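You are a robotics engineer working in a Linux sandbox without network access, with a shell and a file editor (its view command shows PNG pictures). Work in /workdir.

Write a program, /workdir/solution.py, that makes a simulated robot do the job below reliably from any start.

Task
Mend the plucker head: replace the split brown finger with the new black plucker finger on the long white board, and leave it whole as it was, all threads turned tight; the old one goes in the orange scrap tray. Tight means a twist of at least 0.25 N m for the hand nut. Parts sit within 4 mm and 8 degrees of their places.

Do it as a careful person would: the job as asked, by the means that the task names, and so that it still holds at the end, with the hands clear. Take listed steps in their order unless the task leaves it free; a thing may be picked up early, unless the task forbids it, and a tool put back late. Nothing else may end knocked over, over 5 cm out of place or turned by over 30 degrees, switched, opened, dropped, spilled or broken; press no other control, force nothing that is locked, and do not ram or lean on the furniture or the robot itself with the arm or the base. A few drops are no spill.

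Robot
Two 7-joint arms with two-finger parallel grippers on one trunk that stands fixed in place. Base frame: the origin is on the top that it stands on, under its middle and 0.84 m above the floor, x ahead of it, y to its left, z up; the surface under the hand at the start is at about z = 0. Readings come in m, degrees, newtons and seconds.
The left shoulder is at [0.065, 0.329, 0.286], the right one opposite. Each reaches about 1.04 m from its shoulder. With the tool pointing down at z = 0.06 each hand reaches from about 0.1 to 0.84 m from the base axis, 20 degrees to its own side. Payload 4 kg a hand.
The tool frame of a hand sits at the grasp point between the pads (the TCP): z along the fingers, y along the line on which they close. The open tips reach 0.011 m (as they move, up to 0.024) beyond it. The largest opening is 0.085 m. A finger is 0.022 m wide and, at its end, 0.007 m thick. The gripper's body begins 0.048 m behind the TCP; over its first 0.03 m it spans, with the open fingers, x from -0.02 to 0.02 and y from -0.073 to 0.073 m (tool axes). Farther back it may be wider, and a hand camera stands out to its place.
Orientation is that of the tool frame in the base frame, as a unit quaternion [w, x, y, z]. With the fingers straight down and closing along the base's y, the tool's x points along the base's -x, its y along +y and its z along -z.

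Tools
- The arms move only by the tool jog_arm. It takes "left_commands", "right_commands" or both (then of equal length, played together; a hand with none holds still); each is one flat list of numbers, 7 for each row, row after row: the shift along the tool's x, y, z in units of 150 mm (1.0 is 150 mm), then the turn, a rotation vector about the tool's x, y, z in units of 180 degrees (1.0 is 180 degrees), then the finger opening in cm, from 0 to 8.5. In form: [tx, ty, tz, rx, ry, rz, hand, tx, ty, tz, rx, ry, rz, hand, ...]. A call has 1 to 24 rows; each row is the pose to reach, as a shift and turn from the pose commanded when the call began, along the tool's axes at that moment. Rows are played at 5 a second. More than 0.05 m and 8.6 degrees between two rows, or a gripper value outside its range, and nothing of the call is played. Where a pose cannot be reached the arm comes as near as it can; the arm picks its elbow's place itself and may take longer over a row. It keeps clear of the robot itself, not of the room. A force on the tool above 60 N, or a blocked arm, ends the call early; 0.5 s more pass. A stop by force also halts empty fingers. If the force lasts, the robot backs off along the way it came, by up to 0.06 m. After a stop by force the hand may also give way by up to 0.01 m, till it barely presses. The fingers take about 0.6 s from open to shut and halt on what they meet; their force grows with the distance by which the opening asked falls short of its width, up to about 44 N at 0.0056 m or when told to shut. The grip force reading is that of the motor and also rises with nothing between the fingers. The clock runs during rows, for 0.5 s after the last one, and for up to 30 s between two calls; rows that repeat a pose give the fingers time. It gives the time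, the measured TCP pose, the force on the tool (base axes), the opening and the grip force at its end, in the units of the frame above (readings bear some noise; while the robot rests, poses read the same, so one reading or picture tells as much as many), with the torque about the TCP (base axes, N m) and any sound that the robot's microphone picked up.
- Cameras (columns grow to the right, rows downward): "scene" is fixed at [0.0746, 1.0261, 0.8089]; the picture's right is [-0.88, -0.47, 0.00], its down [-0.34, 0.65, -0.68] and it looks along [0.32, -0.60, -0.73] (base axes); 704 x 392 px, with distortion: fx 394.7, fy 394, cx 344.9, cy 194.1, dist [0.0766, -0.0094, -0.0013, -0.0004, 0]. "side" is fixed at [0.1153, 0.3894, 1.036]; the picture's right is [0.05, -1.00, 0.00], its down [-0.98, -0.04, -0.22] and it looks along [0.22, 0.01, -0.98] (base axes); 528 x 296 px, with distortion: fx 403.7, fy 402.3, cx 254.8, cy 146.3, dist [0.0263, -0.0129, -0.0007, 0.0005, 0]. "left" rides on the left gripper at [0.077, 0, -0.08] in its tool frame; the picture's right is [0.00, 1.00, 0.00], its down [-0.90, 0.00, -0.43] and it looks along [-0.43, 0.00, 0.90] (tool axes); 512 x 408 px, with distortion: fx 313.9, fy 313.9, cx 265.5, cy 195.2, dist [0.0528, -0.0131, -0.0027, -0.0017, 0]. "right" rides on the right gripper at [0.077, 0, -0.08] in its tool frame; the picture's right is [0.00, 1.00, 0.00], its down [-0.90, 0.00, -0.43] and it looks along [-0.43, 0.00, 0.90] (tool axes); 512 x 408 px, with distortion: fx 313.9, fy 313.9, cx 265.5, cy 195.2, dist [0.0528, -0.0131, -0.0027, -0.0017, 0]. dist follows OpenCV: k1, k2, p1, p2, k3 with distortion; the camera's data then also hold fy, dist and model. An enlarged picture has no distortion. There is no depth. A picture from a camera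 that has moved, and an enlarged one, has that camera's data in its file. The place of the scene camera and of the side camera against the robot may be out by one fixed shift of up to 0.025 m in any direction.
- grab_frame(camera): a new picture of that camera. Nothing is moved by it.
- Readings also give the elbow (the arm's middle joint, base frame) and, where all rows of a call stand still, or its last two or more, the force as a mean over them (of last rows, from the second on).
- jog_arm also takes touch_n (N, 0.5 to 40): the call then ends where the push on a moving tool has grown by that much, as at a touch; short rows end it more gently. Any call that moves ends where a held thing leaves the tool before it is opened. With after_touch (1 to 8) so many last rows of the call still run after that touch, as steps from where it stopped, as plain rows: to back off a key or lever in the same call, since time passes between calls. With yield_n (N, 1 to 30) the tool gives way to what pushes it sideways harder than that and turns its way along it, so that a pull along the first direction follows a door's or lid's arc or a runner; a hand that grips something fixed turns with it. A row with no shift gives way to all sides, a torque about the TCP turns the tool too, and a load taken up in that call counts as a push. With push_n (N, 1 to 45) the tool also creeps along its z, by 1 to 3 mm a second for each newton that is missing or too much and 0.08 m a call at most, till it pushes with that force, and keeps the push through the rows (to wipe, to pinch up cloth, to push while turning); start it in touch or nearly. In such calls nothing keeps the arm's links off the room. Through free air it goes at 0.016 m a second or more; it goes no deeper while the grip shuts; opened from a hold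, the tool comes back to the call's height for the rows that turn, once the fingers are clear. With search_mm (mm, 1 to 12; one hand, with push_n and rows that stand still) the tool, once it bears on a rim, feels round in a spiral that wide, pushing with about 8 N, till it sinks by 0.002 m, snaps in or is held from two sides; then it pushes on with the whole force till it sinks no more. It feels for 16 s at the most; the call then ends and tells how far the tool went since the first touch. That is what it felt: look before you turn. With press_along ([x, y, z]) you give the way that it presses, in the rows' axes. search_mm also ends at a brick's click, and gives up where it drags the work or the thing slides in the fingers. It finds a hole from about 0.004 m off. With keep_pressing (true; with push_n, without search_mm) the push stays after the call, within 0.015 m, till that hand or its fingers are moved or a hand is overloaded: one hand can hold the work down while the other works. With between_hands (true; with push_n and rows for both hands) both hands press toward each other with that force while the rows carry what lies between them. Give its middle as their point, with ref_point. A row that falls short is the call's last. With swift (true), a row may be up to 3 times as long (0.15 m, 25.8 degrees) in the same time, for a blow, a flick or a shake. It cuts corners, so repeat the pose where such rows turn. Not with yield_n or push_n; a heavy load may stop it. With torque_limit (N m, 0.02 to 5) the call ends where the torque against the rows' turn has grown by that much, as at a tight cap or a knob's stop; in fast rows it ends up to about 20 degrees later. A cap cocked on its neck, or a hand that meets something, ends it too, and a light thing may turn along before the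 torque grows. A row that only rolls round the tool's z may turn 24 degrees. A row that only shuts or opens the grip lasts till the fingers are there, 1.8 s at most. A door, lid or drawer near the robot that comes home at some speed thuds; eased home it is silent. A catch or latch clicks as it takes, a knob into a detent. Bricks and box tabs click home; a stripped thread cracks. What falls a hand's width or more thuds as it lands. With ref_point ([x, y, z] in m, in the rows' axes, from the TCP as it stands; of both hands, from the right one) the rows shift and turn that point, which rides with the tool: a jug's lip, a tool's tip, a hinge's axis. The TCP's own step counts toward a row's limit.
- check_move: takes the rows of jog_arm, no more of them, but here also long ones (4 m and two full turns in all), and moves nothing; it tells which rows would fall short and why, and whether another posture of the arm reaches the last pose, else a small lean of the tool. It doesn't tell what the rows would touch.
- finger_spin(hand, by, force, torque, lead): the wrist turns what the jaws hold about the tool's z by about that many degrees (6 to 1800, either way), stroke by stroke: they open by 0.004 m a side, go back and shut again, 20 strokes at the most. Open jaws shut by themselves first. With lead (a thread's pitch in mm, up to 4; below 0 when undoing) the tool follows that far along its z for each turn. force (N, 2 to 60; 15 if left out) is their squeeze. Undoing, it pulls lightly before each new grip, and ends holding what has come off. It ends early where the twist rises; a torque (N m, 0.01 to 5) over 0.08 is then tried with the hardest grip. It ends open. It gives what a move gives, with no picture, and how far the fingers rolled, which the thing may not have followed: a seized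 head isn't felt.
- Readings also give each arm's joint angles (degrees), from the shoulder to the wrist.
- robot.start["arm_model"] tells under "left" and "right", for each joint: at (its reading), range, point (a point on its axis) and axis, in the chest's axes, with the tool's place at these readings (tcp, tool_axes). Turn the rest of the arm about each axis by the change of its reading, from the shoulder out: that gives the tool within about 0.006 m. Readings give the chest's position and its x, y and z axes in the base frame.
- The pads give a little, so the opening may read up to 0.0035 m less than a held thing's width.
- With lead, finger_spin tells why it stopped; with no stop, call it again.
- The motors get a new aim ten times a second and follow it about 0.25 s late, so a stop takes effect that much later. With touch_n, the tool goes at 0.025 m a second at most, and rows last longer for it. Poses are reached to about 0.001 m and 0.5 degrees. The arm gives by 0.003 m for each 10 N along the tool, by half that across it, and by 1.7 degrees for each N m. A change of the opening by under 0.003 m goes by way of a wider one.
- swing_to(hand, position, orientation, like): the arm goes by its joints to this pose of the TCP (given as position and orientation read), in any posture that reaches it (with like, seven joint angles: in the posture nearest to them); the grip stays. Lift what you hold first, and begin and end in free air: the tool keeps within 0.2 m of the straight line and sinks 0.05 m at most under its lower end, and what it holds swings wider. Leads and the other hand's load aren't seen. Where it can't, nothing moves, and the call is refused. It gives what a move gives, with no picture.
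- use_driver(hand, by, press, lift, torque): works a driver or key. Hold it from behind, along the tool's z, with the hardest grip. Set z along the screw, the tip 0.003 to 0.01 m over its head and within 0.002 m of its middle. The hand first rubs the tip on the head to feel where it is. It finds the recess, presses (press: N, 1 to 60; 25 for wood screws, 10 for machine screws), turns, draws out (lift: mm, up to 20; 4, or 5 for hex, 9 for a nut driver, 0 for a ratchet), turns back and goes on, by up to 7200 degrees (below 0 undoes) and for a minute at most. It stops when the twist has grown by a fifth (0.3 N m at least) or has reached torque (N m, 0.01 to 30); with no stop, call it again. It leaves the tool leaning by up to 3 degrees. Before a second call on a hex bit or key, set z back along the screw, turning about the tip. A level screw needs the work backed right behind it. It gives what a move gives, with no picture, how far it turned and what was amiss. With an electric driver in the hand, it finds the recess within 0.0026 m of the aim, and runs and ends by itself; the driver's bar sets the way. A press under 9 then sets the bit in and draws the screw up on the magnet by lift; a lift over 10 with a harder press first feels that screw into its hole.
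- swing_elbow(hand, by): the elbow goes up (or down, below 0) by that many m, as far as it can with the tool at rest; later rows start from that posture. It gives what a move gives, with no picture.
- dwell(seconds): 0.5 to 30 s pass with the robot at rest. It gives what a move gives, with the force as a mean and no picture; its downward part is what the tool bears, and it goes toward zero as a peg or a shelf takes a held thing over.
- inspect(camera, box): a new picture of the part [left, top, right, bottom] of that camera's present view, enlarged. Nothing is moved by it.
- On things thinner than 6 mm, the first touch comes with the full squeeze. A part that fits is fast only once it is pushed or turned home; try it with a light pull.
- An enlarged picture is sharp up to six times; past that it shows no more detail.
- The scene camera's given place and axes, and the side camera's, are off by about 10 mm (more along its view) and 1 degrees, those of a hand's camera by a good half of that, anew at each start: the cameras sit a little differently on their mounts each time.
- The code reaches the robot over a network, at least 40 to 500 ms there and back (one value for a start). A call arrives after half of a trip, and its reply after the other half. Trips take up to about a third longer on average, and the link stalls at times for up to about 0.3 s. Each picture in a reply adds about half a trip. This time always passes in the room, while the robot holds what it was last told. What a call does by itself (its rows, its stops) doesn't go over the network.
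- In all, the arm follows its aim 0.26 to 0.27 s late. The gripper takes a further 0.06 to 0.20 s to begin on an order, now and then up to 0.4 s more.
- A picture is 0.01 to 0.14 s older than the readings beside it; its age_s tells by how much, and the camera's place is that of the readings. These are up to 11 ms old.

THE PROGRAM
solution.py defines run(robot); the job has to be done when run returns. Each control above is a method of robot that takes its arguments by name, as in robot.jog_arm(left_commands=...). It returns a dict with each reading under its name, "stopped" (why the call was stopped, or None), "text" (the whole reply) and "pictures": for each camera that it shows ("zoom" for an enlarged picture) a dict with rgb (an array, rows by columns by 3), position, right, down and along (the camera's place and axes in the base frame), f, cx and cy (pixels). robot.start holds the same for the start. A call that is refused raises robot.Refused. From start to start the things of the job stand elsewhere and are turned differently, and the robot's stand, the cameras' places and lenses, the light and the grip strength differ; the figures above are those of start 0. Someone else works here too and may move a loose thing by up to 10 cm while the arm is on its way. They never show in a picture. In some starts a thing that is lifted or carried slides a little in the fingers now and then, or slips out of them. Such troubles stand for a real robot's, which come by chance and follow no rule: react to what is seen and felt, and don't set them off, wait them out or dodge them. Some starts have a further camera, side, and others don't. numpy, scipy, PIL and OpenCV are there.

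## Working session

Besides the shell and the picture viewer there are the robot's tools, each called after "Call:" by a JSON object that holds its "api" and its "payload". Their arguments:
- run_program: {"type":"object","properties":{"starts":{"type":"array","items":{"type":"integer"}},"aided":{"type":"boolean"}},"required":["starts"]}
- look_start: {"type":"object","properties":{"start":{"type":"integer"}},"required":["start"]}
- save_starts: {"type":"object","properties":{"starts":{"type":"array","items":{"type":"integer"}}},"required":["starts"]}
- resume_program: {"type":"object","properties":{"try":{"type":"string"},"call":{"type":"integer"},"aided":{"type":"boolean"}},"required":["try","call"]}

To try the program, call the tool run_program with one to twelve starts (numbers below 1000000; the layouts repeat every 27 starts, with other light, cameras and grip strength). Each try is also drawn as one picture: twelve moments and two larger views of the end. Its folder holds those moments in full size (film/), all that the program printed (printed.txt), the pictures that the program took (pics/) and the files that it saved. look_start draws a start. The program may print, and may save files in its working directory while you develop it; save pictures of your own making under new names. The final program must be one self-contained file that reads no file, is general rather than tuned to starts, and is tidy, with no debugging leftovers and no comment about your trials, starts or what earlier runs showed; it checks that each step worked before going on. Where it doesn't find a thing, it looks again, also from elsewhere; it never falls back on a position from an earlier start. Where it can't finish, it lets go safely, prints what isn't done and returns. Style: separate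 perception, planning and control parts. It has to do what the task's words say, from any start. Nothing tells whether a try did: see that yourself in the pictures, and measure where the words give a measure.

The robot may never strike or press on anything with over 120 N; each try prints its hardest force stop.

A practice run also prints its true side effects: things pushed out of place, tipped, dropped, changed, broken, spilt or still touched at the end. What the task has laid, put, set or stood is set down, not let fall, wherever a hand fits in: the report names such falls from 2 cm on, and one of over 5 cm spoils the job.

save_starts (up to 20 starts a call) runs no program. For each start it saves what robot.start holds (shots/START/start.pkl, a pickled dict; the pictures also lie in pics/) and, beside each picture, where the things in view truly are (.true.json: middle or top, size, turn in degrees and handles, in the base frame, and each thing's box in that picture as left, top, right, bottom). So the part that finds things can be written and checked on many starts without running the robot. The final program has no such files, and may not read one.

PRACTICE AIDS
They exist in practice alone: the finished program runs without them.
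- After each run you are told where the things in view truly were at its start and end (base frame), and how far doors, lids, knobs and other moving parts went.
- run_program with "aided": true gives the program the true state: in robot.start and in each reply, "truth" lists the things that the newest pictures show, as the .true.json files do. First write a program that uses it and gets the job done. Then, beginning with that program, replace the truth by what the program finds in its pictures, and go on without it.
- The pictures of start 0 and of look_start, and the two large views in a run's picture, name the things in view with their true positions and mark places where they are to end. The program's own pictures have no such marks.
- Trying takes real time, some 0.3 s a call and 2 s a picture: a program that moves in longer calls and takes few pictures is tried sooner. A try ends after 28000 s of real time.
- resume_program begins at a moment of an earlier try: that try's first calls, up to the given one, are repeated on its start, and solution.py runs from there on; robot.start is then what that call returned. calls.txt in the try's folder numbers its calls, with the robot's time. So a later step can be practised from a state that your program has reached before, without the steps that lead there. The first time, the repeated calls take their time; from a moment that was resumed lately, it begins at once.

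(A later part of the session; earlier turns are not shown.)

Call:
{"api": "run_program", "payload": {"starts": [335,342,362,369,325,329,331,343,346,349,350,338], "aided": true}}

```text
start 335: the program ran to its end; ended at 1231 s after 466 calls; force stops 0; side effects: none; picture: runs/032_start335/film.png
truly, at the start (base frame, m): black plucker finger middle [0.396, 0.267, 0.064], turned -90.0 degrees; black plucker finger middle [0.433, 0.304, 0.064], turned -90.0 degrees; black plucker finger middle [0.433, 0.356, 0.064], turned -90.0 degrees; black plucker finger middle [0.396, 0.393, 0.064], turned -90.0 degrees; black plucker finger middle [0.344, 0.393, 0.064], turned -90.0 degrees; black plucker finger middle [0.537, 0.167, 0.01], turned -99.0 degrees; black plucker finger middle [0.307, 0.304, 0.064], turned -90.0 degrees; black plucker finger middle [0.344, 0.267, 0.064], turned -90.0 degrees; finger plate middle [0.37, 0.33, 0.069], turned -90.0 degrees; hand nut middle [0.37, 0.33, 0.1], turned -90.0 degrees; split brown finger middle [0.307, 0.356, 0.064], turned -90.0 degrees; plucker scrap top [0.34, 0.77, 0.018], turned -90.0 degrees; measuring jug middle [0.51, -0.07, 0.073], turned -90.0 degrees; spice jar middle [0.58, 0.37, 0.54], turned -90.0 degrees; food box middle [0.58, 0.0, 0.52], turned -90.0 degrees; lid middle [0.66, -0.1, 0.228], turned -90.0 degrees
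truly, at the end (base frame, m): black plucker finger middle [0.396, 0.267, 0.063], turned -90.0 degrees; black plucker finger middle [0.433, 0.304, 0.063], turned -90.0 degrees; black plucker finger middle [0.433, 0.356, 0.063], turned -90.0 degrees; black plucker finger middle [0.396, 0.393, 0.063], turned -90.0 degrees; black plucker finger middle [0.344, 0.393, 0.063], turned -90.0 degrees; black plucker finger middle [0.307, 0.356, 0.063], turned 31.0 degrees; black plucker finger middle [0.307, 0.304, 0.063], turned -90.0 degrees; black plucker finger middle [0.344, 0.267, 0.063], turned -90.0 degrees; finger plate middle [0.371, 0.33, 0.069], turned -90.0 degrees; hand nut middle [0.37, 0.33, 0.1], turned 47.0 degrees; split brown finger middle [0.336, 0.758, 0.029], turned -3.0 degrees; plucker scrap top [0.34, 0.771, 0.018], turned -90.0 degrees; plucker hub middle [0.37, 0.33, 0.061], turned -90.0 degrees; long white board middle [0.33, 0.47, 0.014], turned -90.0 degrees; steel pan middle [0.32, -0.27, 0.05], turned -90.0 degrees; tomato middle [0.27, -0.27, 0.029], turned 80.0 degrees
Putting the new finger aside.
Putting the new finger aside.
Putting the hand nut aside.
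Putting the finger plate aside.
Putting the split finger in its place.
Putting the new finger in its place.
Putting the finger plate in its place.
Putting the hand nut in its place.
Setback: the hand nut is not where it was.
Putting the hand nut in its place.
The plucker head is mended.

start 342: the program ran to its end; ended at 997 s after 410 calls; force stops 0; side effects: none; picture: runs/032_start342/film.png
truly, at the start (base frame, m): black plucker finger middle [0.396, 0.267, 0.064], turned -90.0 degrees; black plucker finger middle [0.433, 0.304, 0.064], turned -90.0 degrees; black plucker finger middle [0.433, 0.356, 0.064], turned -90.0 degrees; black plucker finger middle [0.396, 0.393, 0.064], turned -90.0 degrees; black plucker finger middle [0.344, 0.393, 0.064], turned -90.0 degrees; black plucker finger middle [0.538, 0.183, 0.011], turned -159.0 degrees; black plucker finger middle [0.307, 0.304, 0.064], turned -90.0 degrees; black plucker finger middle [0.344, 0.267, 0.064], turned -90.0 degrees; finger plate middle [0.37, 0.33, 0.069], turned -90.0 degrees; hand nut middle [0.37, 0.33, 0.1], turned -90.0 degrees; split brown finger middle [0.307, 0.356, 0.064], turned -90.0 degrees; plucker scrap top [0.34, 0.77, 0.018], turned -90.0 degrees; spray bottle trigger middle [0.613, 0.07, 0.225], turned to -0.0 degrees (shut 0.0, open 20.0); measuring jug middle [0.51, -0.07, 0.073], turned -90.0 degrees; tomato middle [0.36, -0.19, 0.03], turned 40.0 degrees; spray bottle middle [0.65, 0.07, 0.135], turned 0.0 degrees
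truly, at the end (base frame, m): black plucker finger middle [0.396, 0.267, 0.063], turned -90.0 degrees; black plucker finger middle [0.433, 0.303, 0.063], turned -90.0 degrees; black plucker finger middle [0.433, 0.355, 0.063], turned -90.0 degrees; black plucker finger middle [0.396, 0.392, 0.063], turned -90.0 degrees; black plucker finger middle [0.344, 0.393, 0.063], turned -90.0 degrees; black plucker finger middle [0.307, 0.356, 0.063], turned 86.0 degrees; black plucker finger middle [0.307, 0.304, 0.063], turned -90.0 degrees; black plucker finger middle [0.344, 0.267, 0.063], turned -90.0 degrees; finger plate middle [0.369, 0.329, 0.069], turned -90.0 degrees; hand nut middle [0.37, 0.33, 0.1], turned 76.0 degrees; split brown finger middle [0.327, 0.771, 0.029], turned -90.0 degrees; plucker scrap top [0.34, 0.77, 0.018], turned -90.0 degrees; plucker hub middle [0.37, 0.33, 0.061], turned -90.0 degrees; long white board middle [0.33, 0.47, 0.014], turned -90.0 degrees; steel pan middle [0.32, -0.27, 0.05], turned -90.0 degrees; tomato middle [0.27, -0.27, 0.029], turned 80.0 degrees
truly, parts that move: spray bottle trigger turns from 0 (shut) to 20 (open) degrees: -0 at the start, -0 to -0 on the way, -0 at the end
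Putting the new finger aside.
Putting the new finger aside.
Putting the hand nut aside.
Putting the finger plate aside.
Putting the split finger in its place.
Putting the new finger in its place.
Putting the finger plate in its place.
Putting the hand nut in its place.
The plucker head is mended.

start 362: the program ran to its end; ended at 1134 s after 439 calls; force stops 0; side effects: none; picture: runs/032_start362/film.png
truly, at the start (base frame, m): black plucker finger middle [0.396, 0.267, 0.064], turned -90.0 degrees; black plucker finger middle [0.433, 0.304, 0.064], turned -90.0 degrees; black plucker finger middle [0.433, 0.356, 0.064], turned -90.0 degrees; black plucker finger middle [0.396, 0.393, 0.064], turned -90.0 degrees; black plucker finger middle [0.344, 0.393, 0.064], turned -90.0 degrees; black plucker finger middle [0.537, 0.167, 0.01], turned -99.0 degrees; black plucker finger middle [0.307, 0.304, 0.064], turned -90.0 degrees; black plucker finger middle [0.344, 0.267, 0.064], turned -90.0 degrees; finger plate middle [0.37, 0.33, 0.069], turned -90.0 degrees; hand nut middle [0.37, 0.33, 0.1], turned -90.0 degrees; split brown finger middle [0.307, 0.356, 0.064], turned -90.0 degrees; plucker scrap top [0.34, 0.77, 0.018], turned -90.0 degrees; spray bottle trigger middle [0.613, 0.07, 0.225], turned to -0.0 degrees (shut 0.0, open 20.0); long white board middle [0.33, 0.47, 0.014], turned -90.0 degrees; measuring jug middle [0.51, -0.07, 0.073], turned -90.0 degrees; lid middle [0.66, -0.1, 0.228], turned -90.0 degrees
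truly, at the end (base frame, m): black plucker finger middle [0.396, 0.267, 0.063], turned -90.0 degrees; black plucker finger middle [0.433, 0.304, 0.063], turned -90.0 degrees; black plucker finger middle [0.433, 0.355, 0.063], turned -90.0 degrees; black plucker finger middle [0.397, 0.393, 0.063], turned -90.0 degrees; black plucker finger middle [0.344, 0.393, 0.063], turned -90.0 degrees; black plucker finger middle [0.308, 0.356, 0.063], turned 32.0 degrees; black plucker finger middle [0.307, 0.304, 0.063], turned -90.0 degrees; black plucker finger middle [0.344, 0.267, 0.063], turned -90.0 degrees; finger plate middle [0.371, 0.329, 0.069], turned -91.0 degrees; hand nut middle [0.37, 0.33, 0.1], turned 56.0 degrees; split brown finger middle [0.338, 0.754, 0.029], turned -3.0 degrees; plucker scrap top [0.34, 0.77, 0.018], turned -90.0 degrees; plucker hub middle [0.37, 0.33, 0.061], turned -90.0 degrees; long white board middle [0.33, 0.47, 0.014], turned -90.0 degrees; plucker head leaflet middle [0.603, 0.434, 0.133], turned -90.0 degrees; steel pan middle [0.32, -0.27, 0.05], turned -90.0 degrees
truly, parts that move: spray bottle trigger turns from 0 (shut) to 20 (open) degrees: -0 at the start, -0 to -0 on the way, -0 at the end
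Putting the new finger aside.
Putting the new finger aside.
Putting the hand nut aside.
Putting the finger plate aside.
Putting the split finger in its place.
Putting the new finger in its place.
Putting the finger plate in its place.
Putting the hand nut in its place.
Setback: the hand nut is not where it was.
Putting the hand nut in its place.
The plucker head is mended.

start 369: the program ran to its end; ended at 1709 s after 677 calls; force stops 0; side effects: none; picture: runs/032_start369/film.png
truly, at the start (base frame, m): black plucker finger middle [0.396, 0.267, 0.064], turned -90.0 degrees; black plucker finger middle [0.433, 0.304, 0.064], turned -90.0 degrees; black plucker finger middle [0.433, 0.356, 0.064], turned -90.0 degrees; black plucker finger middle [0.396, 0.393, 0.064], turned -90.0 degrees; black plucker finger middle [0.344, 0.393, 0.064], turned -90.0 degrees; black plucker finger middle [0.538, 0.183, 0.011], turned -159.0 degrees; black plucker finger middle [0.307, 0.304, 0.064], turned -90.0 degrees; black plucker finger middle [0.344, 0.267, 0.064], turned -90.0 degrees; finger plate middle [0.37, 0.33, 0.069], turned -90.0 degrees; hand nut middle [0.37, 0.33, 0.1], turned -90.0 degrees; split brown finger middle [0.307, 0.356, 0.064], turned -90.0 degrees; plucker scrap top [0.34, 0.77, 0.018], turned -90.0 degrees; spice jar middle [0.58, 0.37, 0.54], turned -90.0 degrees; food box middle [0.58, 0.0, 0.52], turned -90.0 degrees; spray bottle trigger middle [0.613, 0.07, 0.225], turned to -0.0 degrees (shut 0.0, open 20.0); spice jar middle [0.58, 0.27, 0.54], turned -90.0 degrees
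truly, at the end (base frame, m): black plucker finger middle [0.396, 0.267, 0.063], turned -90.0 degrees; black plucker finger middle [0.433, 0.304, 0.063], turned -90.0 degrees; black plucker finger middle [0.433, 0.356, 0.063], turned -90.0 degrees; black plucker finger middle [0.396, 0.393, 0.063], turned -90.0 degrees; black plucker finger middle [0.344, 0.393, 0.063], turned -90.0 degrees; black plucker finger middle [0.306, 0.357, 0.063], turned 24.0 degrees; black plucker finger middle [0.307, 0.304, 0.063], turned -90.0 degrees; black plucker finger middle [0.344, 0.267, 0.063], turned -90.0 degrees; finger plate middle [0.369, 0.33, 0.069], turned -90.0 degrees; hand nut middle [0.37, 0.33, 0.1], turned 59.0 degrees; split brown finger middle [0.34, 0.753, 0.029], turned -179.0 degrees; plucker scrap top [0.34, 0.77, 0.018], turned -90.0 degrees; plucker hub middle [0.37, 0.33, 0.061], turned -90.0 degrees; long white board middle [0.33, 0.47, 0.014], turned -90.0 degrees; plucker head leaflet middle [0.607, 0.423, 0.133], turned -90.0 degrees; steel pan middle [0.32, -0.27, 0.05], turned -90.0 degrees
truly, parts that move: spray bottle trigger turns from 0 (shut) to 20 (open) degrees: -0 at the start, -0 to -0 on the way, -0 at the end
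Putting the new finger aside.
Setback: the hand met something on its way down to the new finger.
Putting the new finger aside.
Setback: there is no way to set the new finger down.
Setback: the new finger slipped out of the jaws.
Putting the new finger aside.
Putting the new finger aside.
Setback: the new finger slipped out of the jaws.
Putting the new finger aside.
Setback: the new finger slipped out of the jaws.
Putting the new finger aside.
Putting the hand nut aside.
Putting the finger plate aside.
Putting the split finger in its place.
Setback: the split finger slipped out of the jaws.
Putting the split finger in its place.
Putting the new finger in its place.
Putting the finger plate in its place.
Setback: the finger plate slipped out of the jaws.
Putting the finger plate in its place.
Putting the hand nut in its place.
The plucker head is mended.

start 325: the program ran to its end; ended at 975 s after 311 calls; force stops 0; side effects: none; picture: runs/032_start325/film.png
truly, at the start (base frame, m): black plucker finger middle [0.396, 0.267, 0.064], turned -90.0 degrees; black plucker finger middle [0.433, 0.304, 0.064], turned -90.0 degrees; black plucker finger middle [0.433, 0.356, 0.064], turned -90.0 degrees; black plucker finger middle [0.396, 0.393, 0.064], turned -90.0 degrees; black plucker finger middle [0.344, 0.393, 0.064], turned -90.0 degrees; black plucker finger middle [0.477, 0.182, 0.049], turned 72.0 degrees; black plucker finger middle [0.307, 0.304, 0.064], turned -90.0 degrees; black plucker finger middle [0.344, 0.267, 0.064], turned -90.0 degrees; finger plate middle [0.37, 0.33, 0.069], turned -90.0 degrees; hand nut middle [0.37, 0.33, 0.1], turned -90.0 degrees; split brown finger middle [0.307, 0.356, 0.064], turned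 -90.0 degrees; plucker scrap top [0.34, 0.77, 0.018], turned -90.0 degrees; food box middle [0.58, 0.0, 0.52], turned -90.0 degrees; lid middle [0.58, 0.0, 0.549], turned -90.0 degrees; spray bottle trigger middle [0.613, 0.07, 0.225], turned to -0.0 degrees (shut 0.0, open 20.0); orange scrap tray middle [0.34, 0.77, 0.032], turned -90.0 degrees
truly, at the end (base frame, m): black plucker finger middle [0.396, 0.267, 0.063], turned -89.0 degrees; black plucker finger middle [0.433, 0.304, 0.063], turned -90.0 degrees; black plucker finger middle [0.433, 0.356, 0.063], turned -90.0 degrees; black plucker finger middle [0.396, 0.393, 0.063], turned -90.0 degrees; black plucker finger middle [0.344, 0.393, 0.063], turned -90.0 degrees; black plucker finger middle [0.308, 0.356, 0.063], turned 165.0 degrees; black plucker finger middle [0.307, 0.304, 0.063], turned -90.0 degrees; black plucker finger middle [0.344, 0.267, 0.063], turned -90.0 degrees; finger plate middle [0.371, 0.33, 0.069], turned -90.0 degrees; hand nut middle [0.37, 0.33, 0.1], turned 43.0 degrees; split brown finger middle [0.336, 0.755, 0.029], turned -3.0 degrees; plucker scrap top [0.34, 0.77, 0.018], turned -90.0 degrees; plucker hub middle [0.37, 0.33, 0.061], turned -90.0 degrees; long white board middle [0.33, 0.47, 0.014], turned -90.0 degrees; plucker head leaflet middle [0.607, 0.433, 0.133], turned -91.0 degrees; steel pan middle [0.32, -0.27, 0.05], turned -90.0 degrees
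truly, parts that move: spray bottle trigger turns from 0 (shut) to 20 (open) degrees: -0 at the start, -0 to -0 on the way, -0 at the end
Putting the hand nut aside.
Putting the finger plate aside.
Putting the split finger in its place.
Putting the new finger in its place.
Putting the finger plate in its place.
Putting the hand nut in its place.
The plucker head is mended.

start 329: the program ran to its end; ended at 874 s after 305 calls; force stops 0; side effects: none; picture: runs/032_start329/film.png
truly, at the start (base frame, m): black plucker finger middle [0.396, 0.267, 0.064], turned -90.0 degrees; black plucker finger middle [0.433, 0.304, 0.064], turned -90.0 degrees; black plucker finger middle [0.433, 0.356, 0.064], turned -90.0 degrees; black plucker finger middle [0.396, 0.393, 0.064], turned -90.0 degrees; black plucker finger middle [0.344, 0.393, 0.064], turned -90.0 degrees; black plucker finger middle [0.429, 0.091, 0.049], turned -129.0 degrees; black plucker finger middle [0.307, 0.304, 0.064], turned -90.0 degrees; black plucker finger middle [0.344, 0.267, 0.064], turned -90.0 degrees; finger plate middle [0.37, 0.33, 0.069], turned -90.0 degrees; hand nut middle [0.37, 0.33, 0.1], turned -90.0 degrees; split brown finger middle [0.307, 0.356, 0.064], turned -90.0 degrees; plucker scrap top [0.34, 0.77, 0.018], turned -90.0 degrees; spray bottle trigger middle [0.613, 0.07, 0.225], turned to -0.0 degrees (shut 0.0, open 20.0); measuring jug middle [0.51, -0.07, 0.073], turned -90.0 degrees; food box middle [0.58, 0.0, 0.52], turned -90.0 degrees; plucker hub middle [0.37, 0.33, 0.061], turned -90.0 degrees
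truly, at the end (base frame, m): black plucker finger middle [0.396, 0.267, 0.063], turned -90.0 degrees; black plucker finger middle [0.433, 0.304, 0.063], turned -90.0 degrees; black plucker finger middle [0.433, 0.356, 0.063], turned -90.0 degrees; black plucker finger middle [0.396, 0.393, 0.063], turned -90.0 degrees; black plucker finger middle [0.344, 0.393, 0.063], turned -90.0 degrees; black plucker finger middle [0.308, 0.356, 0.063], turned 50.0 degrees; black plucker finger middle [0.307, 0.304, 0.063], turned -90.0 degrees; black plucker finger middle [0.344, 0.267, 0.063], turned -90.0 degrees; finger plate middle [0.37, 0.33, 0.069], turned -91.0 degrees; hand nut middle [0.37, 0.33, 0.1], turned 58.0 degrees; split brown finger middle [0.334, 0.754, 0.029], turned -3.0 degrees; plucker scrap top [0.34, 0.77, 0.018], turned -90.0 degrees; plucker hub middle [0.37, 0.33, 0.061], turned -90.0 degrees; long white board middle [0.33, 0.47, 0.014], turned -90.0 degrees; steel pan middle [0.32, -0.27, 0.05], turned -90.0 degrees; plucker head leaflet middle [0.6, 0.417, 0.133], turned -90.0 degrees
truly, parts that move: spray bottle trigger turns from 0 (shut) to 20 (open) degrees: -0 at the start, -0 to -0 on the way, -0 at the end
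Putting the hand nut aside.
Putting the finger plate aside.
Putting the split finger in its place.
Putting the new finger in its place.
Putting the finger plate in its place.
Putting the hand nut in its place.
The plucker head is mended.

start 331: the program ran to its end; ended at 1053 s after 408 calls; force stops 0; side effects: none; picture: runs/032_start331/film.png
truly, at the start (base frame, m): black plucker finger middle [0.396, 0.267, 0.064], turned -90.0 degrees; black plucker finger middle [0.433, 0.304, 0.064], turned -90.0 degrees; black plucker finger middle [0.433, 0.356, 0.064], turned -90.0 degrees; black plucker finger middle [0.396, 0.393, 0.064], turned -90.0 degrees; black plucker finger middle [0.344, 0.393, 0.064], turned -90.0 degrees; black plucker finger middle [0.229, 0.341, 0.049], turned -92.0 degrees; black plucker finger middle [0.307, 0.304, 0.064], turned -90.0 degrees; black plucker finger middle [0.344, 0.267, 0.064], turned -90.0 degrees; finger plate middle [0.37, 0.33, 0.069], turned -90.0 degrees; hand nut middle [0.37, 0.33, 0.1], turned -90.0 degrees; split brown finger middle [0.307, 0.356, 0.064], turned -90.0 degrees; plucker scrap top [0.34, 0.77, 0.018], turned -90.0 degrees; spray bottle trigger middle [0.613, 0.07, 0.225], turned to -0.0 degrees (shut 0.0, open 20.0); spice jar middle [0.58, 0.37, 0.54], turned -90.0 degrees; measuring jug middle [0.51, -0.07, 0.073], turned -90.0 degrees; lid middle [0.58, 0.37, 0.585], turned -90.0 degrees
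truly, at the end (base frame, m): black plucker finger middle [0.396, 0.267, 0.063], turned -90.0 degrees; black plucker finger middle [0.433, 0.304, 0.063], turned -90.0 degrees; black plucker finger middle [0.433, 0.357, 0.063], turned -90.0 degrees; black plucker finger middle [0.396, 0.393, 0.063], turned -90.0 degrees; black plucker finger middle [0.344, 0.393, 0.063], turned -90.0 degrees; black plucker finger middle [0.307, 0.357, 0.063], turned -35.0 degrees; black plucker finger middle [0.307, 0.304, 0.063], turned -90.0 degrees; black plucker finger middle [0.344, 0.267, 0.063], turned -90.0 degrees; finger plate middle [0.371, 0.33, 0.069], turned -90.0 degrees; hand nut middle [0.37, 0.33, 0.1], turned 49.0 degrees; split brown finger middle [0.34, 0.77, 0.028], turned -1.0 degrees; plucker scrap top [0.34, 0.771, 0.018], turned -90.0 degrees; plucker hub middle [0.37, 0.33, 0.061], turned -90.0 degrees; long white board middle [0.33, 0.47, 0.014], turned -90.0 degrees; steel pan middle [0.32, -0.27, 0.05], turned -90.0 degrees; plucker head leaflet middle [0.605, 0.42, 0.133], turned -90.0 degrees
truly, parts that move: spray bottle trigger turns from 0 (shut) to 20 (open) degrees: -0 at the start, -0 to -0 on the way, -0 at the end
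Putting the hand nut aside.
Putting the finger plate aside.
Putting the split finger in its place.
Setback: the split finger slipped out of the jaws.
Putting the split finger in its place.
Putting the new finger in its place.
Putting the finger plate in its place.
Setback: the finger plate slipped out of the jaws.
Putting the finger plate in its place.
Putting the hand nut in its place.
The plucker head is mended.

start 343: the program ran to its end; ended at 876 s after 302 calls; force stops 0; side effects: none; picture: runs/032_start343/film.png
truly, at the start (base frame, m): black plucker finger middle [0.396, 0.267, 0.064], turned -90.0 degrees; black plucker finger middle [0.433, 0.304, 0.064], turned -90.0 degrees; black plucker finger middle [0.433, 0.356, 0.064], turned -90.0 degrees; black plucker finger middle [0.396, 0.393, 0.064], turned -90.0 degrees; black plucker finger middle [0.344, 0.393, 0.064], turned -90.0 degrees; black plucker finger middle [0.417, 0.468, 0.049], turned -129.0 degrees; black plucker finger middle [0.307, 0.304, 0.064], turned -90.0 degrees; black plucker finger middle [0.344, 0.267, 0.064], turned -90.0 degrees; finger plate middle [0.37, 0.33, 0.069], turned -90.0 degrees; hand nut middle [0.37, 0.33, 0.1], turned -90.0 degrees; split brown finger middle [0.307, 0.356, 0.064], turned -90.0 degrees; plucker scrap top [0.34, 0.77, 0.018], turned -90.0 degrees; measuring jug middle [0.51, -0.07, 0.073], turned -90.0 degrees; plucker hub middle [0.37, 0.33, 0.061], turned -90.0 degrees; spice jar middle [0.58, 0.37, 0.54], turned -90.0 degrees; long white board middle [0.33, 0.47, 0.014], turned -90.0 degrees
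truly, at the end (base frame, m): black plucker finger middle [0.396, 0.267, 0.063], turned -90.0 degrees; black plucker finger middle [0.433, 0.304, 0.063], turned -90.0 degrees; black plucker finger middle [0.433, 0.356, 0.063], turned -90.0 degrees; black plucker finger middle [0.396, 0.393, 0.063], turned -90.0 degrees; black plucker finger middle [0.344, 0.393, 0.063], turned -90.0 degrees; black plucker finger middle [0.308, 0.356, 0.063], turned 128.0 degrees; black plucker finger middle [0.307, 0.304, 0.063], turned -90.0 degrees; black plucker finger middle [0.344, 0.267, 0.063], turned -90.0 degrees; finger plate middle [0.37, 0.331, 0.069], turned -90.0 degrees; hand nut middle [0.37, 0.33, 0.1], turned -31.0 degrees; split brown finger middle [0.328, 0.771, 0.029], turned -89.0 degrees; plucker scrap top [0.34, 0.77, 0.018], turned -90.0 degrees; plucker hub middle [0.37, 0.33, 0.061], turned -90.0 degrees; long white board middle [0.33, 0.47, 0.014], turned -90.0 degrees; steel pan middle [0.32, -0.27, 0.05], turned -90.0 degrees; tomato middle [0.27, -0.27, 0.029], turned 80.0 degrees
Putting the hand nut aside.
Setback: the hand nut slipped out of the jaws.
Putting the finger plate aside.
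Putting the split finger in its place.
Putting the new finger in its place.
Putting the finger plate in its place.
Putting the hand nut in its place.
The plucker head is mended.

start 346: the program ran to its end; ended at 837 s after 295 calls; force stops 0; side effects: none; picture: runs/032_start346/film.png
truly, at the start (base frame, m): black plucker finger middle [0.396, 0.267, 0.064], turned -90.0 degrees; black plucker finger middle [0.433, 0.304, 0.064], turned -90.0 degrees; black plucker finger middle [0.433, 0.356, 0.064], turned -90.0 degrees; black plucker finger middle [0.396, 0.393, 0.064], turned -90.0 degrees; black plucker finger middle [0.344, 0.393, 0.064], turned -90.0 degrees; black plucker finger middle [0.218, 0.397, 0.049], turned -52.0 degrees; black plucker finger middle [0.307, 0.304, 0.064], turned -90.0 degrees; black plucker finger middle [0.344, 0.267, 0.064], turned -90.0 degrees; finger plate middle [0.37, 0.33, 0.069], turned -90.0 degrees; hand nut middle [0.37, 0.33, 0.1], turned -90.0 degrees; split brown finger middle [0.307, 0.356, 0.064], turned -90.0 degrees; plucker scrap top [0.34, 0.77, 0.018], turned -90.0 degrees; spray bottle trigger middle [0.613, 0.07, 0.225], turned to -0.0 degrees (shut 0.0, open 20.0); spice jar middle [0.58, 0.37, 0.54], turned -90.0 degrees; lid middle [0.66, -0.1, 0.228], turned -90.0 degrees; measuring jug middle [0.51, -0.07, 0.073], turned -90.0 degrees
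truly, at the end (base frame, m): black plucker finger middle [0.396, 0.267, 0.063], turned -90.0 degrees; black plucker finger middle [0.433, 0.304, 0.063], turned -90.0 degrees; black plucker finger middle [0.433, 0.356, 0.063], turned -90.0 degrees; black plucker finger middle [0.396, 0.393, 0.063], turned -90.0 degrees; black plucker finger middle [0.344, 0.393, 0.063], turned -90.0 degrees; black plucker finger middle [0.307, 0.356, 0.063], turned -27.0 degrees; black plucker finger middle [0.307, 0.304, 0.063], turned -90.0 degrees; black plucker finger middle [0.344, 0.267, 0.063], turned -90.0 degrees; finger plate middle [0.37, 0.331, 0.069], turned -91.0 degrees; hand nut middle [0.37, 0.33, 0.1], turned 44.0 degrees; split brown finger middle [0.382, 0.708, 0.053], turned 39.0 degrees; plucker scrap top [0.34, 0.77, 0.018], turned -90.0 degrees; plucker hub middle [0.37, 0.33, 0.061], turned -90.0 degrees; long white board middle [0.33, 0.47, 0.014], turned -90.0 degrees; plucker head leaflet middle [0.606, 0.398, 0.133], turned -91.0 degrees; steel pan middle [0.32, -0.27, 0.05], turned -90.0 degrees
truly, parts that move: spray bottle trigger turns from 0 (shut) to 20 (open) degrees: -0 at the start, -0 to -0 on the way, -0 at the end
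Putting the hand nut aside.
Putting the finger plate aside.
Putting the split finger in its place.
Putting the new finger in its place.
Putting the finger plate in its place.
Putting the hand nut in its place.
The plucker head is mended.

start 349: the program ran to its end; ended at 900 s after 308 calls; force stops 0; side effects: none; picture: runs/032_start349/film.png
truly, at the start (base frame, m): black plucker finger middle [0.396, 0.267, 0.064], turned -90.0 degrees; black plucker finger middle [0.433, 0.304, 0.064], turned -90.0 degrees; black plucker finger middle [0.433, 0.356, 0.064], turned -90.0 degrees; black plucker finger middle [0.396, 0.393, 0.064], turned -90.0 degrees; black plucker finger middle [0.344, 0.393, 0.064], turned -90.0 degrees; black plucker finger middle [0.219, 0.318, 0.049], turned -135.0 degrees; black plucker finger middle [0.307, 0.304, 0.064], turned -90.0 degrees; black plucker finger middle [0.344, 0.267, 0.064], turned -90.0 degrees; finger plate middle [0.37, 0.33, 0.069], turned -90.0 degrees; hand nut middle [0.37, 0.33, 0.1], turned -90.0 degrees; split brown finger middle [0.307, 0.356, 0.064], turned -90.0 degrees; plucker scrap top [0.34, 0.77, 0.018], turned -90.0 degrees; spray bottle trigger middle [0.613, 0.07, 0.225], turned to -0.0 degrees (shut 0.0, open 20.0); plucker head leaflet middle [0.597, 0.433, 0.133], turned -90.0 degrees; long white board middle [0.33, 0.47, 0.014], turned -90.0 degrees; plucker hub middle [0.37, 0.33, 0.061], turned -90.0 degrees
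truly, at the end (base frame, m): black plucker finger middle [0.396, 0.267, 0.063], turned -90.0 degrees; black plucker finger middle [0.433, 0.304, 0.063], turned -90.0 degrees; black plucker finger middle [0.433, 0.356, 0.063], turned -91.0 degrees; black plucker finger middle [0.397, 0.393, 0.063], turned -92.0 degrees; black plucker finger middle [0.345, 0.393, 0.063], turned -89.0 degrees; black plucker finger middle [0.307, 0.357, 0.063], turned -70.0 degrees; black plucker finger middle [0.307, 0.304, 0.063], turned -90.0 degrees; black plucker finger middle [0.344, 0.268, 0.063], turned -90.0 degrees; finger plate middle [0.371, 0.33, 0.069], turned -91.0 degrees; hand nut middle [0.37, 0.33, 0.1], turned 52.0 degrees; split brown finger middle [0.327, 0.769, 0.029], turned -92.0 degrees; plucker scrap top [0.341, 0.77, 0.018], turned -90.0 degrees; plucker hub middle [0.37, 0.33, 0.061], turned -90.0 degrees; long white board middle [0.33, 0.47, 0.014], turned -90.0 degrees; plucker head leaflet middle [0.597, 0.433, 0.133], turned -90.0 degrees; steel pan middle [0.32, -0.27, 0.05], turned -90.0 degrees
truly, parts that move: spray bottle trigger turns from 0 (shut) to 20 (open) degrees: -0 at the start, -0 to -0 on the way, -0 at the end
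Putting the hand nut aside.
Putting the finger plate aside.
Putting the split finger in its place.
Putting the new finger in its place.
Putting the finger plate in its place.
Putting the hand nut in its place.
The plucker head is mended.

start 350: the program ran to its end; ended at 859 s after 300 calls; force stops 0; side effects: none; picture: runs/032_start350/film.png
truly, at the start (base frame, m): black plucker finger middle [0.396, 0.267, 0.064], turned -90.0 degrees; black plucker finger middle [0.433, 0.304, 0.064], turned -90.0 degrees; black plucker finger middle [0.433, 0.356, 0.064], turned -90.0 degrees; black plucker finger middle [0.396, 0.393, 0.064], turned -90.0 degrees; black plucker finger middle [0.344, 0.393, 0.064], turned -90.0 degrees; black plucker finger middle [0.273, 0.454, 0.049], turned 174.0 degrees; black plucker finger middle [0.307, 0.304, 0.064], turned -90.0 degrees; black plucker finger middle [0.344, 0.267, 0.064], turned -90.0 degrees; finger plate middle [0.37, 0.33, 0.069], turned -90.0 degrees; hand nut middle [0.37, 0.33, 0.1], turned -90.0 degrees; split brown finger middle [0.307, 0.356, 0.064], turned -90.0 degrees; plucker scrap top [0.34, 0.77, 0.018], turned -90.0 degrees; long white board middle [0.33, 0.47, 0.014], turned -90.0 degrees; food box middle [0.58, 0.0, 0.52], turned -90.0 degrees; spray bottle trigger middle [0.613, 0.07, 0.225], turned to -0.0 degrees (shut 0.0, open 20.0); plucker hub middle [0.37, 0.33, 0.061], turned -90.0 degrees
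truly, at the end (base frame, m): black plucker finger middle [0.396, 0.267, 0.063], turned -90.0 degrees; black plucker finger middle [0.433, 0.304, 0.063], turned -90.0 degrees; black plucker finger middle [0.433, 0.356, 0.063], turned -90.0 degrees; black plucker finger middle [0.396, 0.393, 0.063], turned -90.0 degrees; black plucker finger middle [0.344, 0.393, 0.063], turned -90.0 degrees; black plucker finger middle [0.307, 0.356, 0.063], turned 147.0 degrees; black plucker finger middle [0.307, 0.304, 0.063], turned -90.0 degrees; black plucker finger middle [0.344, 0.267, 0.063], turned -90.0 degrees; finger plate middle [0.37, 0.331, 0.069], turned -91.0 degrees; hand nut middle [0.37, 0.33, 0.1], turned 47.0 degrees; split brown finger middle [0.337, 0.76, 0.029], turned -4.0 degrees; plucker scrap top [0.34, 0.772, 0.018], turned -90.0 degrees; plucker hub middle [0.37, 0.33, 0.061], turned -90.0 degrees; long white board middle [0.33, 0.47, 0.014], turned -90.0 degrees; plucker head leaflet middle [0.604, 0.421, 0.133], turned -90.0 degrees; steel pan middle [0.32, -0.27, 0.05], turned -90.0 degrees
truly, parts that move: spray bottle trigger turns from 0 (shut) to 20 (open) degrees: -0 at the start, -0 to -0 on the way, -0 at the end
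Putting the hand nut aside.
Putting the finger plate aside.
Putting the split finger in its place.
Putting the new finger in its place.
Putting the finger plate in its place.
Putting the hand nut in its place.
The plucker head is mended.

start 338: the program ran to its end; ended at 873 s after 327 calls; force stops 0; side effects: none; picture: runs/032_start338/film.png
truly, at the start (base frame, m): black plucker finger middle [0.396, 0.267, 0.064], turned -90.0 degrees; black plucker finger middle [0.433, 0.304, 0.064], turned -90.0 degrees; black plucker finger middle [0.433, 0.356, 0.064], turned -90.0 degrees; black plucker finger middle [0.396, 0.393, 0.064], turned -90.0 degrees; black plucker finger middle [0.344, 0.393, 0.064], turned -90.0 degrees; black plucker finger middle [0.451, 0.205, 0.049], turned -117.0 degrees; black plucker finger middle [0.307, 0.304, 0.064], turned -90.0 degrees; black plucker finger middle [0.344, 0.267, 0.064], turned -90.0 degrees; finger plate middle [0.37, 0.33, 0.069], turned -90.0 degrees; hand nut middle [0.37, 0.33, 0.1], turned -90.0 degrees; split brown finger middle [0.307, 0.356, 0.064], turned -90.0 degrees; plucker scrap top [0.34, 0.77, 0.018], turned -90.0 degrees; measuring jug middle [0.51, -0.07, 0.073], turned -90.0 degrees; spray bottle middle [0.65, 0.07, 0.135], turned 0.0 degrees; tomato middle [0.36, -0.19, 0.03], turned 40.0 degrees; tomato middle [0.27, -0.18, 0.029], turned 0.0 degrees
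truly, at the end (base frame, m): black plucker finger middle [0.396, 0.267, 0.063], turned -90.0 degrees; black plucker finger middle [0.433, 0.304, 0.063], turned -90.0 degrees; black plucker finger middle [0.433, 0.356, 0.063], turned -90.0 degrees; black plucker finger middle [0.396, 0.393, 0.063], turned -90.0 degrees; black plucker finger middle [0.344, 0.393, 0.063], turned -90.0 degrees; black plucker finger middle [0.307, 0.356, 0.063], turned 99.0 degrees; black plucker finger middle [0.307, 0.304, 0.063], turned -90.0 degrees; black plucker finger middle [0.344, 0.267, 0.063], turned -90.0 degrees; finger plate middle [0.371, 0.331, 0.069], turned -90.0 degrees; hand nut middle [0.37, 0.33, 0.1], turned 52.0 degrees; split brown finger middle [0.328, 0.768, 0.029], turned -90.0 degrees; plucker scrap top [0.341, 0.771, 0.018], turned -90.0 degrees; plucker hub middle [0.37, 0.33, 0.061], turned -90.0 degrees; long white board middle [0.33, 0.47, 0.014], turned -90.0 degrees; steel pan middle [0.32, -0.27, 0.05], turned -90.0 degrees; tomato middle [0.27, -0.27, 0.029], turned 80.0 degrees
Putting the hand nut aside.
Putting the finger plate aside.
Putting the split finger in its place.
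Putting the new finger in its place.
Putting the finger plate in its place.
Putting the hand nut in its place.
The plucker head is mended.
```

```bash
cd /workdir; for s in 335 362; do echo == $s; grep -B14 -A3 'SETBACK the hand nut is not' runs/032_start$s/log.txt | head -24 | cut -c1-200; grep -A1 'find_part hand nut' runs/032_start$s/log.txt | tail -14 | cut -c1-200; done
```

```text
== 335
  #374 LOOK 92
  #375 jog_arm 4  t 902.6 [322.9 167.3 141.3  -5.8  -5.9 -43. ] w 0.0851 F [0.7, -0.2, 0.2] J [  8  12 -25 132   7  29   5] 
  #376 LOOK 93
  = find_part hand nut [v92, v93] <[297.5 111.6  30.1] t0.0>0 s-146> 0.6200 -> [<[297.3 111.7  29.8] t0.0>0 s-5>] (0.1s)
    TRUE [([0.298, 0.112, 0.025], 0, 64.0)] match [np.float64(0.96)]
 > move_part hand nut in its place
  = grasping  hand nut [<[370.1 329.8 104.6] t0.0>0 s158>] 0 -> [297.3 111.7  39.8   0.   -0.  -34.7] (0.3s)
  > grasp hand nut [297.3 111.7  39.8   0.   -0.  -34.7]
   #377 jog_arm 1  t 905.0 [322.4 167.1 141.4  -5.6  -6.1 -43. ] w 0.0525 F [0.9, 0.3, 0.3] J [  8  12 -25 132   7  29   5] 
   #378 jog_arm 3  t 906.7 [301.3 111.4  72.4   0.1   0.3 -35. ] w 0.0525 F [-0.2, 0.3, 0.1] J [ 32  27 -13 127  12  28 -20] 
   #379 jog_arm 1  t 907.8 [297.3 112.5  73.8   0.3  -0.1 -34.6] w 0.0525 F [-0.7, -0.8, -0.1] J [ 33  27 -12 128  13  27 -21] 
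   #380 jog_arm 1  t 908.9 [295.3 111.2  72.4  -0.4  -0.  -34.6] w 0.0525 F [-0.5, -0.5, 0.8] J [ 33  27 -13 128  12  26 -21] 
   #381 jog_arm 1  t 910.0 [296.1 112.8  72.3  -0.    0.3 -34.6] w 0.0525 F [-0.6, 1.0, 0.4] J [ 32  27 -13 128  12  27 -20] 
   #382 LOOK 94
   SETBACK the hand nut is not where it was
  SETBACK the hand nut is not where it was
 > recover
  #383 jog_arm 1  t 912.0 [296.1 112.6  72.3  -0.    0.3 -34.6] w 0.0631 F [0.6, -0.2, 0.5] J [ 32  27 -13 128  12  27 -20] 
  > get_ready
  = find_part hand nut [v92, v93] <[297.5 111.6  30.1] t0.0>0 s-146> 0.6200 -> [<[297.3 111.7  29.8] t0.0>0 s-5>] (0.1s)
    TRUE [([0.298, 0.112, 0.025], 0, 64.0)] match [np.float64(0.96)]
--
   = find_part hand nut [v101, v102] <[297.3 111.7  29.8] t0.0>0 s-5> 0.6200 -> [<[253.2 142.6  30.4] t0.0>0 s3>] (0.5s)
     TRUE [([0.253, 0.144, 0.025], 0, 64.0)] match [np.float64(0.97)]
--
   = find_part hand nut [v103, v104] <[253.2 142.6  30.4] t0.0>0 s3> 0.6200 -> [<[252.5 143.5  30.3] t0.0>0 s-1>] (0.1s)
     TRUE [([0.253, 0.144, 0.025], 0, 64.0)] match [np.float64(0.97)]
--
  = find_part hand nut [v105, v106] <[252.5 143.5  30.3] t0.0>0 s-1> 0.6200 -> [<[252.4 143.6  30.4] t0.0>0 s2>] (0.1s)
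    TRUE [([0.253, 0.144, 0.025], 0, 64.0)] match [np.float64(0.97)]
--
   = find_part hand nut [v114, v115] <[369.6 329.7 104.6] t0.0>0 s157> 0.6200 -> [<[369.3 329.5 104.5] t0.0>0 s5>] (0.1s)
     TRUE [([0.37, 0.33, 0.1], 0, 47.0)] match [np.float64(0.93)]
== 362
     TRUE [([0.371, 0.329, 0.069], 0, -91.0)] match [np.float64(0.96)]
 > locate hand nut
  #355 jog_arm 10  t 821.5 [241.5  91.1 145.4  -5.4  -5.7 -42.1] w 0.0853 F [-0.4, -0.9, -0.7] J [ 30  11 -27 132  13  31 -26] 
  #356 LOOK 92
  #357 jog_arm 4  t 823.5 [316.  171.6 144.8  -5.3  -5.8 -42.2] w 0.0853 F [-0.8, 0.0, 0.2] J [  8  11 -25 132   6  30   5] 
  #358 LOOK 93
  = find_part hand nut [v92, v93] <[298.  120.   29.8] t0.0>0 s-75> 0.6200 -> [<[298.4 119.9  30.7] t0.0>0 s-0>] (0.1s)
    TRUE [([0.299, 0.12, 0.025], 0, 66.0)] match [np.float64(0.97)]
 > move_part hand nut in its place
  = grasping  hand nut [<[370.8 329.6 104.8] t0.0>0 s157>] 0 -> [298.4 119.9  40.7   0.   -0.  -30.1] (0.3s)
  > grasp hand nut [298.4 119.9  40.7   0.   -0.  -30.1]
   #359 jog_arm 1  t 825.6 [315.7 171.3 144.9  -5.2  -6.  -42.1] w 0.0524 F [0.6, 0.2, -0.3] J [  8  11 -25 132   7  30   4] 
   #360 jog_arm 3  t 827.0 [298.8 119.8  74.1  -0.   -0.1 -30.4] w 0.0522 F [-0.6, 0.2, -0.6] J [ 32  26 -12 128  12  26 -23] 
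   #361 LOOK 94
   SETBACK the hand nut is not where it was
  SETBACK the hand nut is not where it was
 > recover
  #362 jog_arm 1  t 828.6 [299.1 120.1  74.4  -0.   -0.1 -30.3] w 0.0635 F [-1.1, -0.6, 0.5] J [ 32  26 -12 128  12  26 -23] 
  > get_ready
  = find_part hand nut [v92, v93] <[298.  120.   29.8] t0.0>0 s-75> 0.6200 -> [<[298.4 119.9  30.7] t0.0>0 s-0>] (0.1s)
    TRUE [([0.299, 0.12, 0.025], 0, 66.0)] match [np.float64(0.97)]
--
   = find_part hand nut [v101, v102] <[298.4 119.9  30.7] t0.0>0 s-0> 0.6200 -> [<[231.7 153.3  30.8] t0.0>0 s-3>] (0.2s)
     TRUE [([0.231, 0.154, 0.025], 0, 67.0)] match [np.float64(0.97)]
--
   = find_part hand nut [v103, v104] <[231.7 153.3  30.8] t0.0>0 s-3> 0.6200 -> [<[231.3 153.7  30.2] t0.0>0 s-4>] (0.1s)
     TRUE [([0.231, 0.154, 0.025], 0, 67.0)] match [np.float64(0.96)]
--
  = find_part hand nut [v105, v106] <[231.3 153.7  30.2] t0.0>0 s-4> 0.6200 -> [<[231.3 153.5  30. ] t0.0>0 s-5>] (0.1s)
    TRUE [([0.231, 0.154, 0.025], 0, 67.0)] match [np.float64(0.97)]
--
   = find_part hand nut [v114, v115] <[370.4 329.9 104.8] t0.0>0 s157> 0.6200 -> [<[370.1 329.8 104.7] t0.0>0 s3>] (0.1s)
     TRUE [([0.37, 0.33, 0.1], 0, 56.0)] match [np.float64(0.93)]
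```

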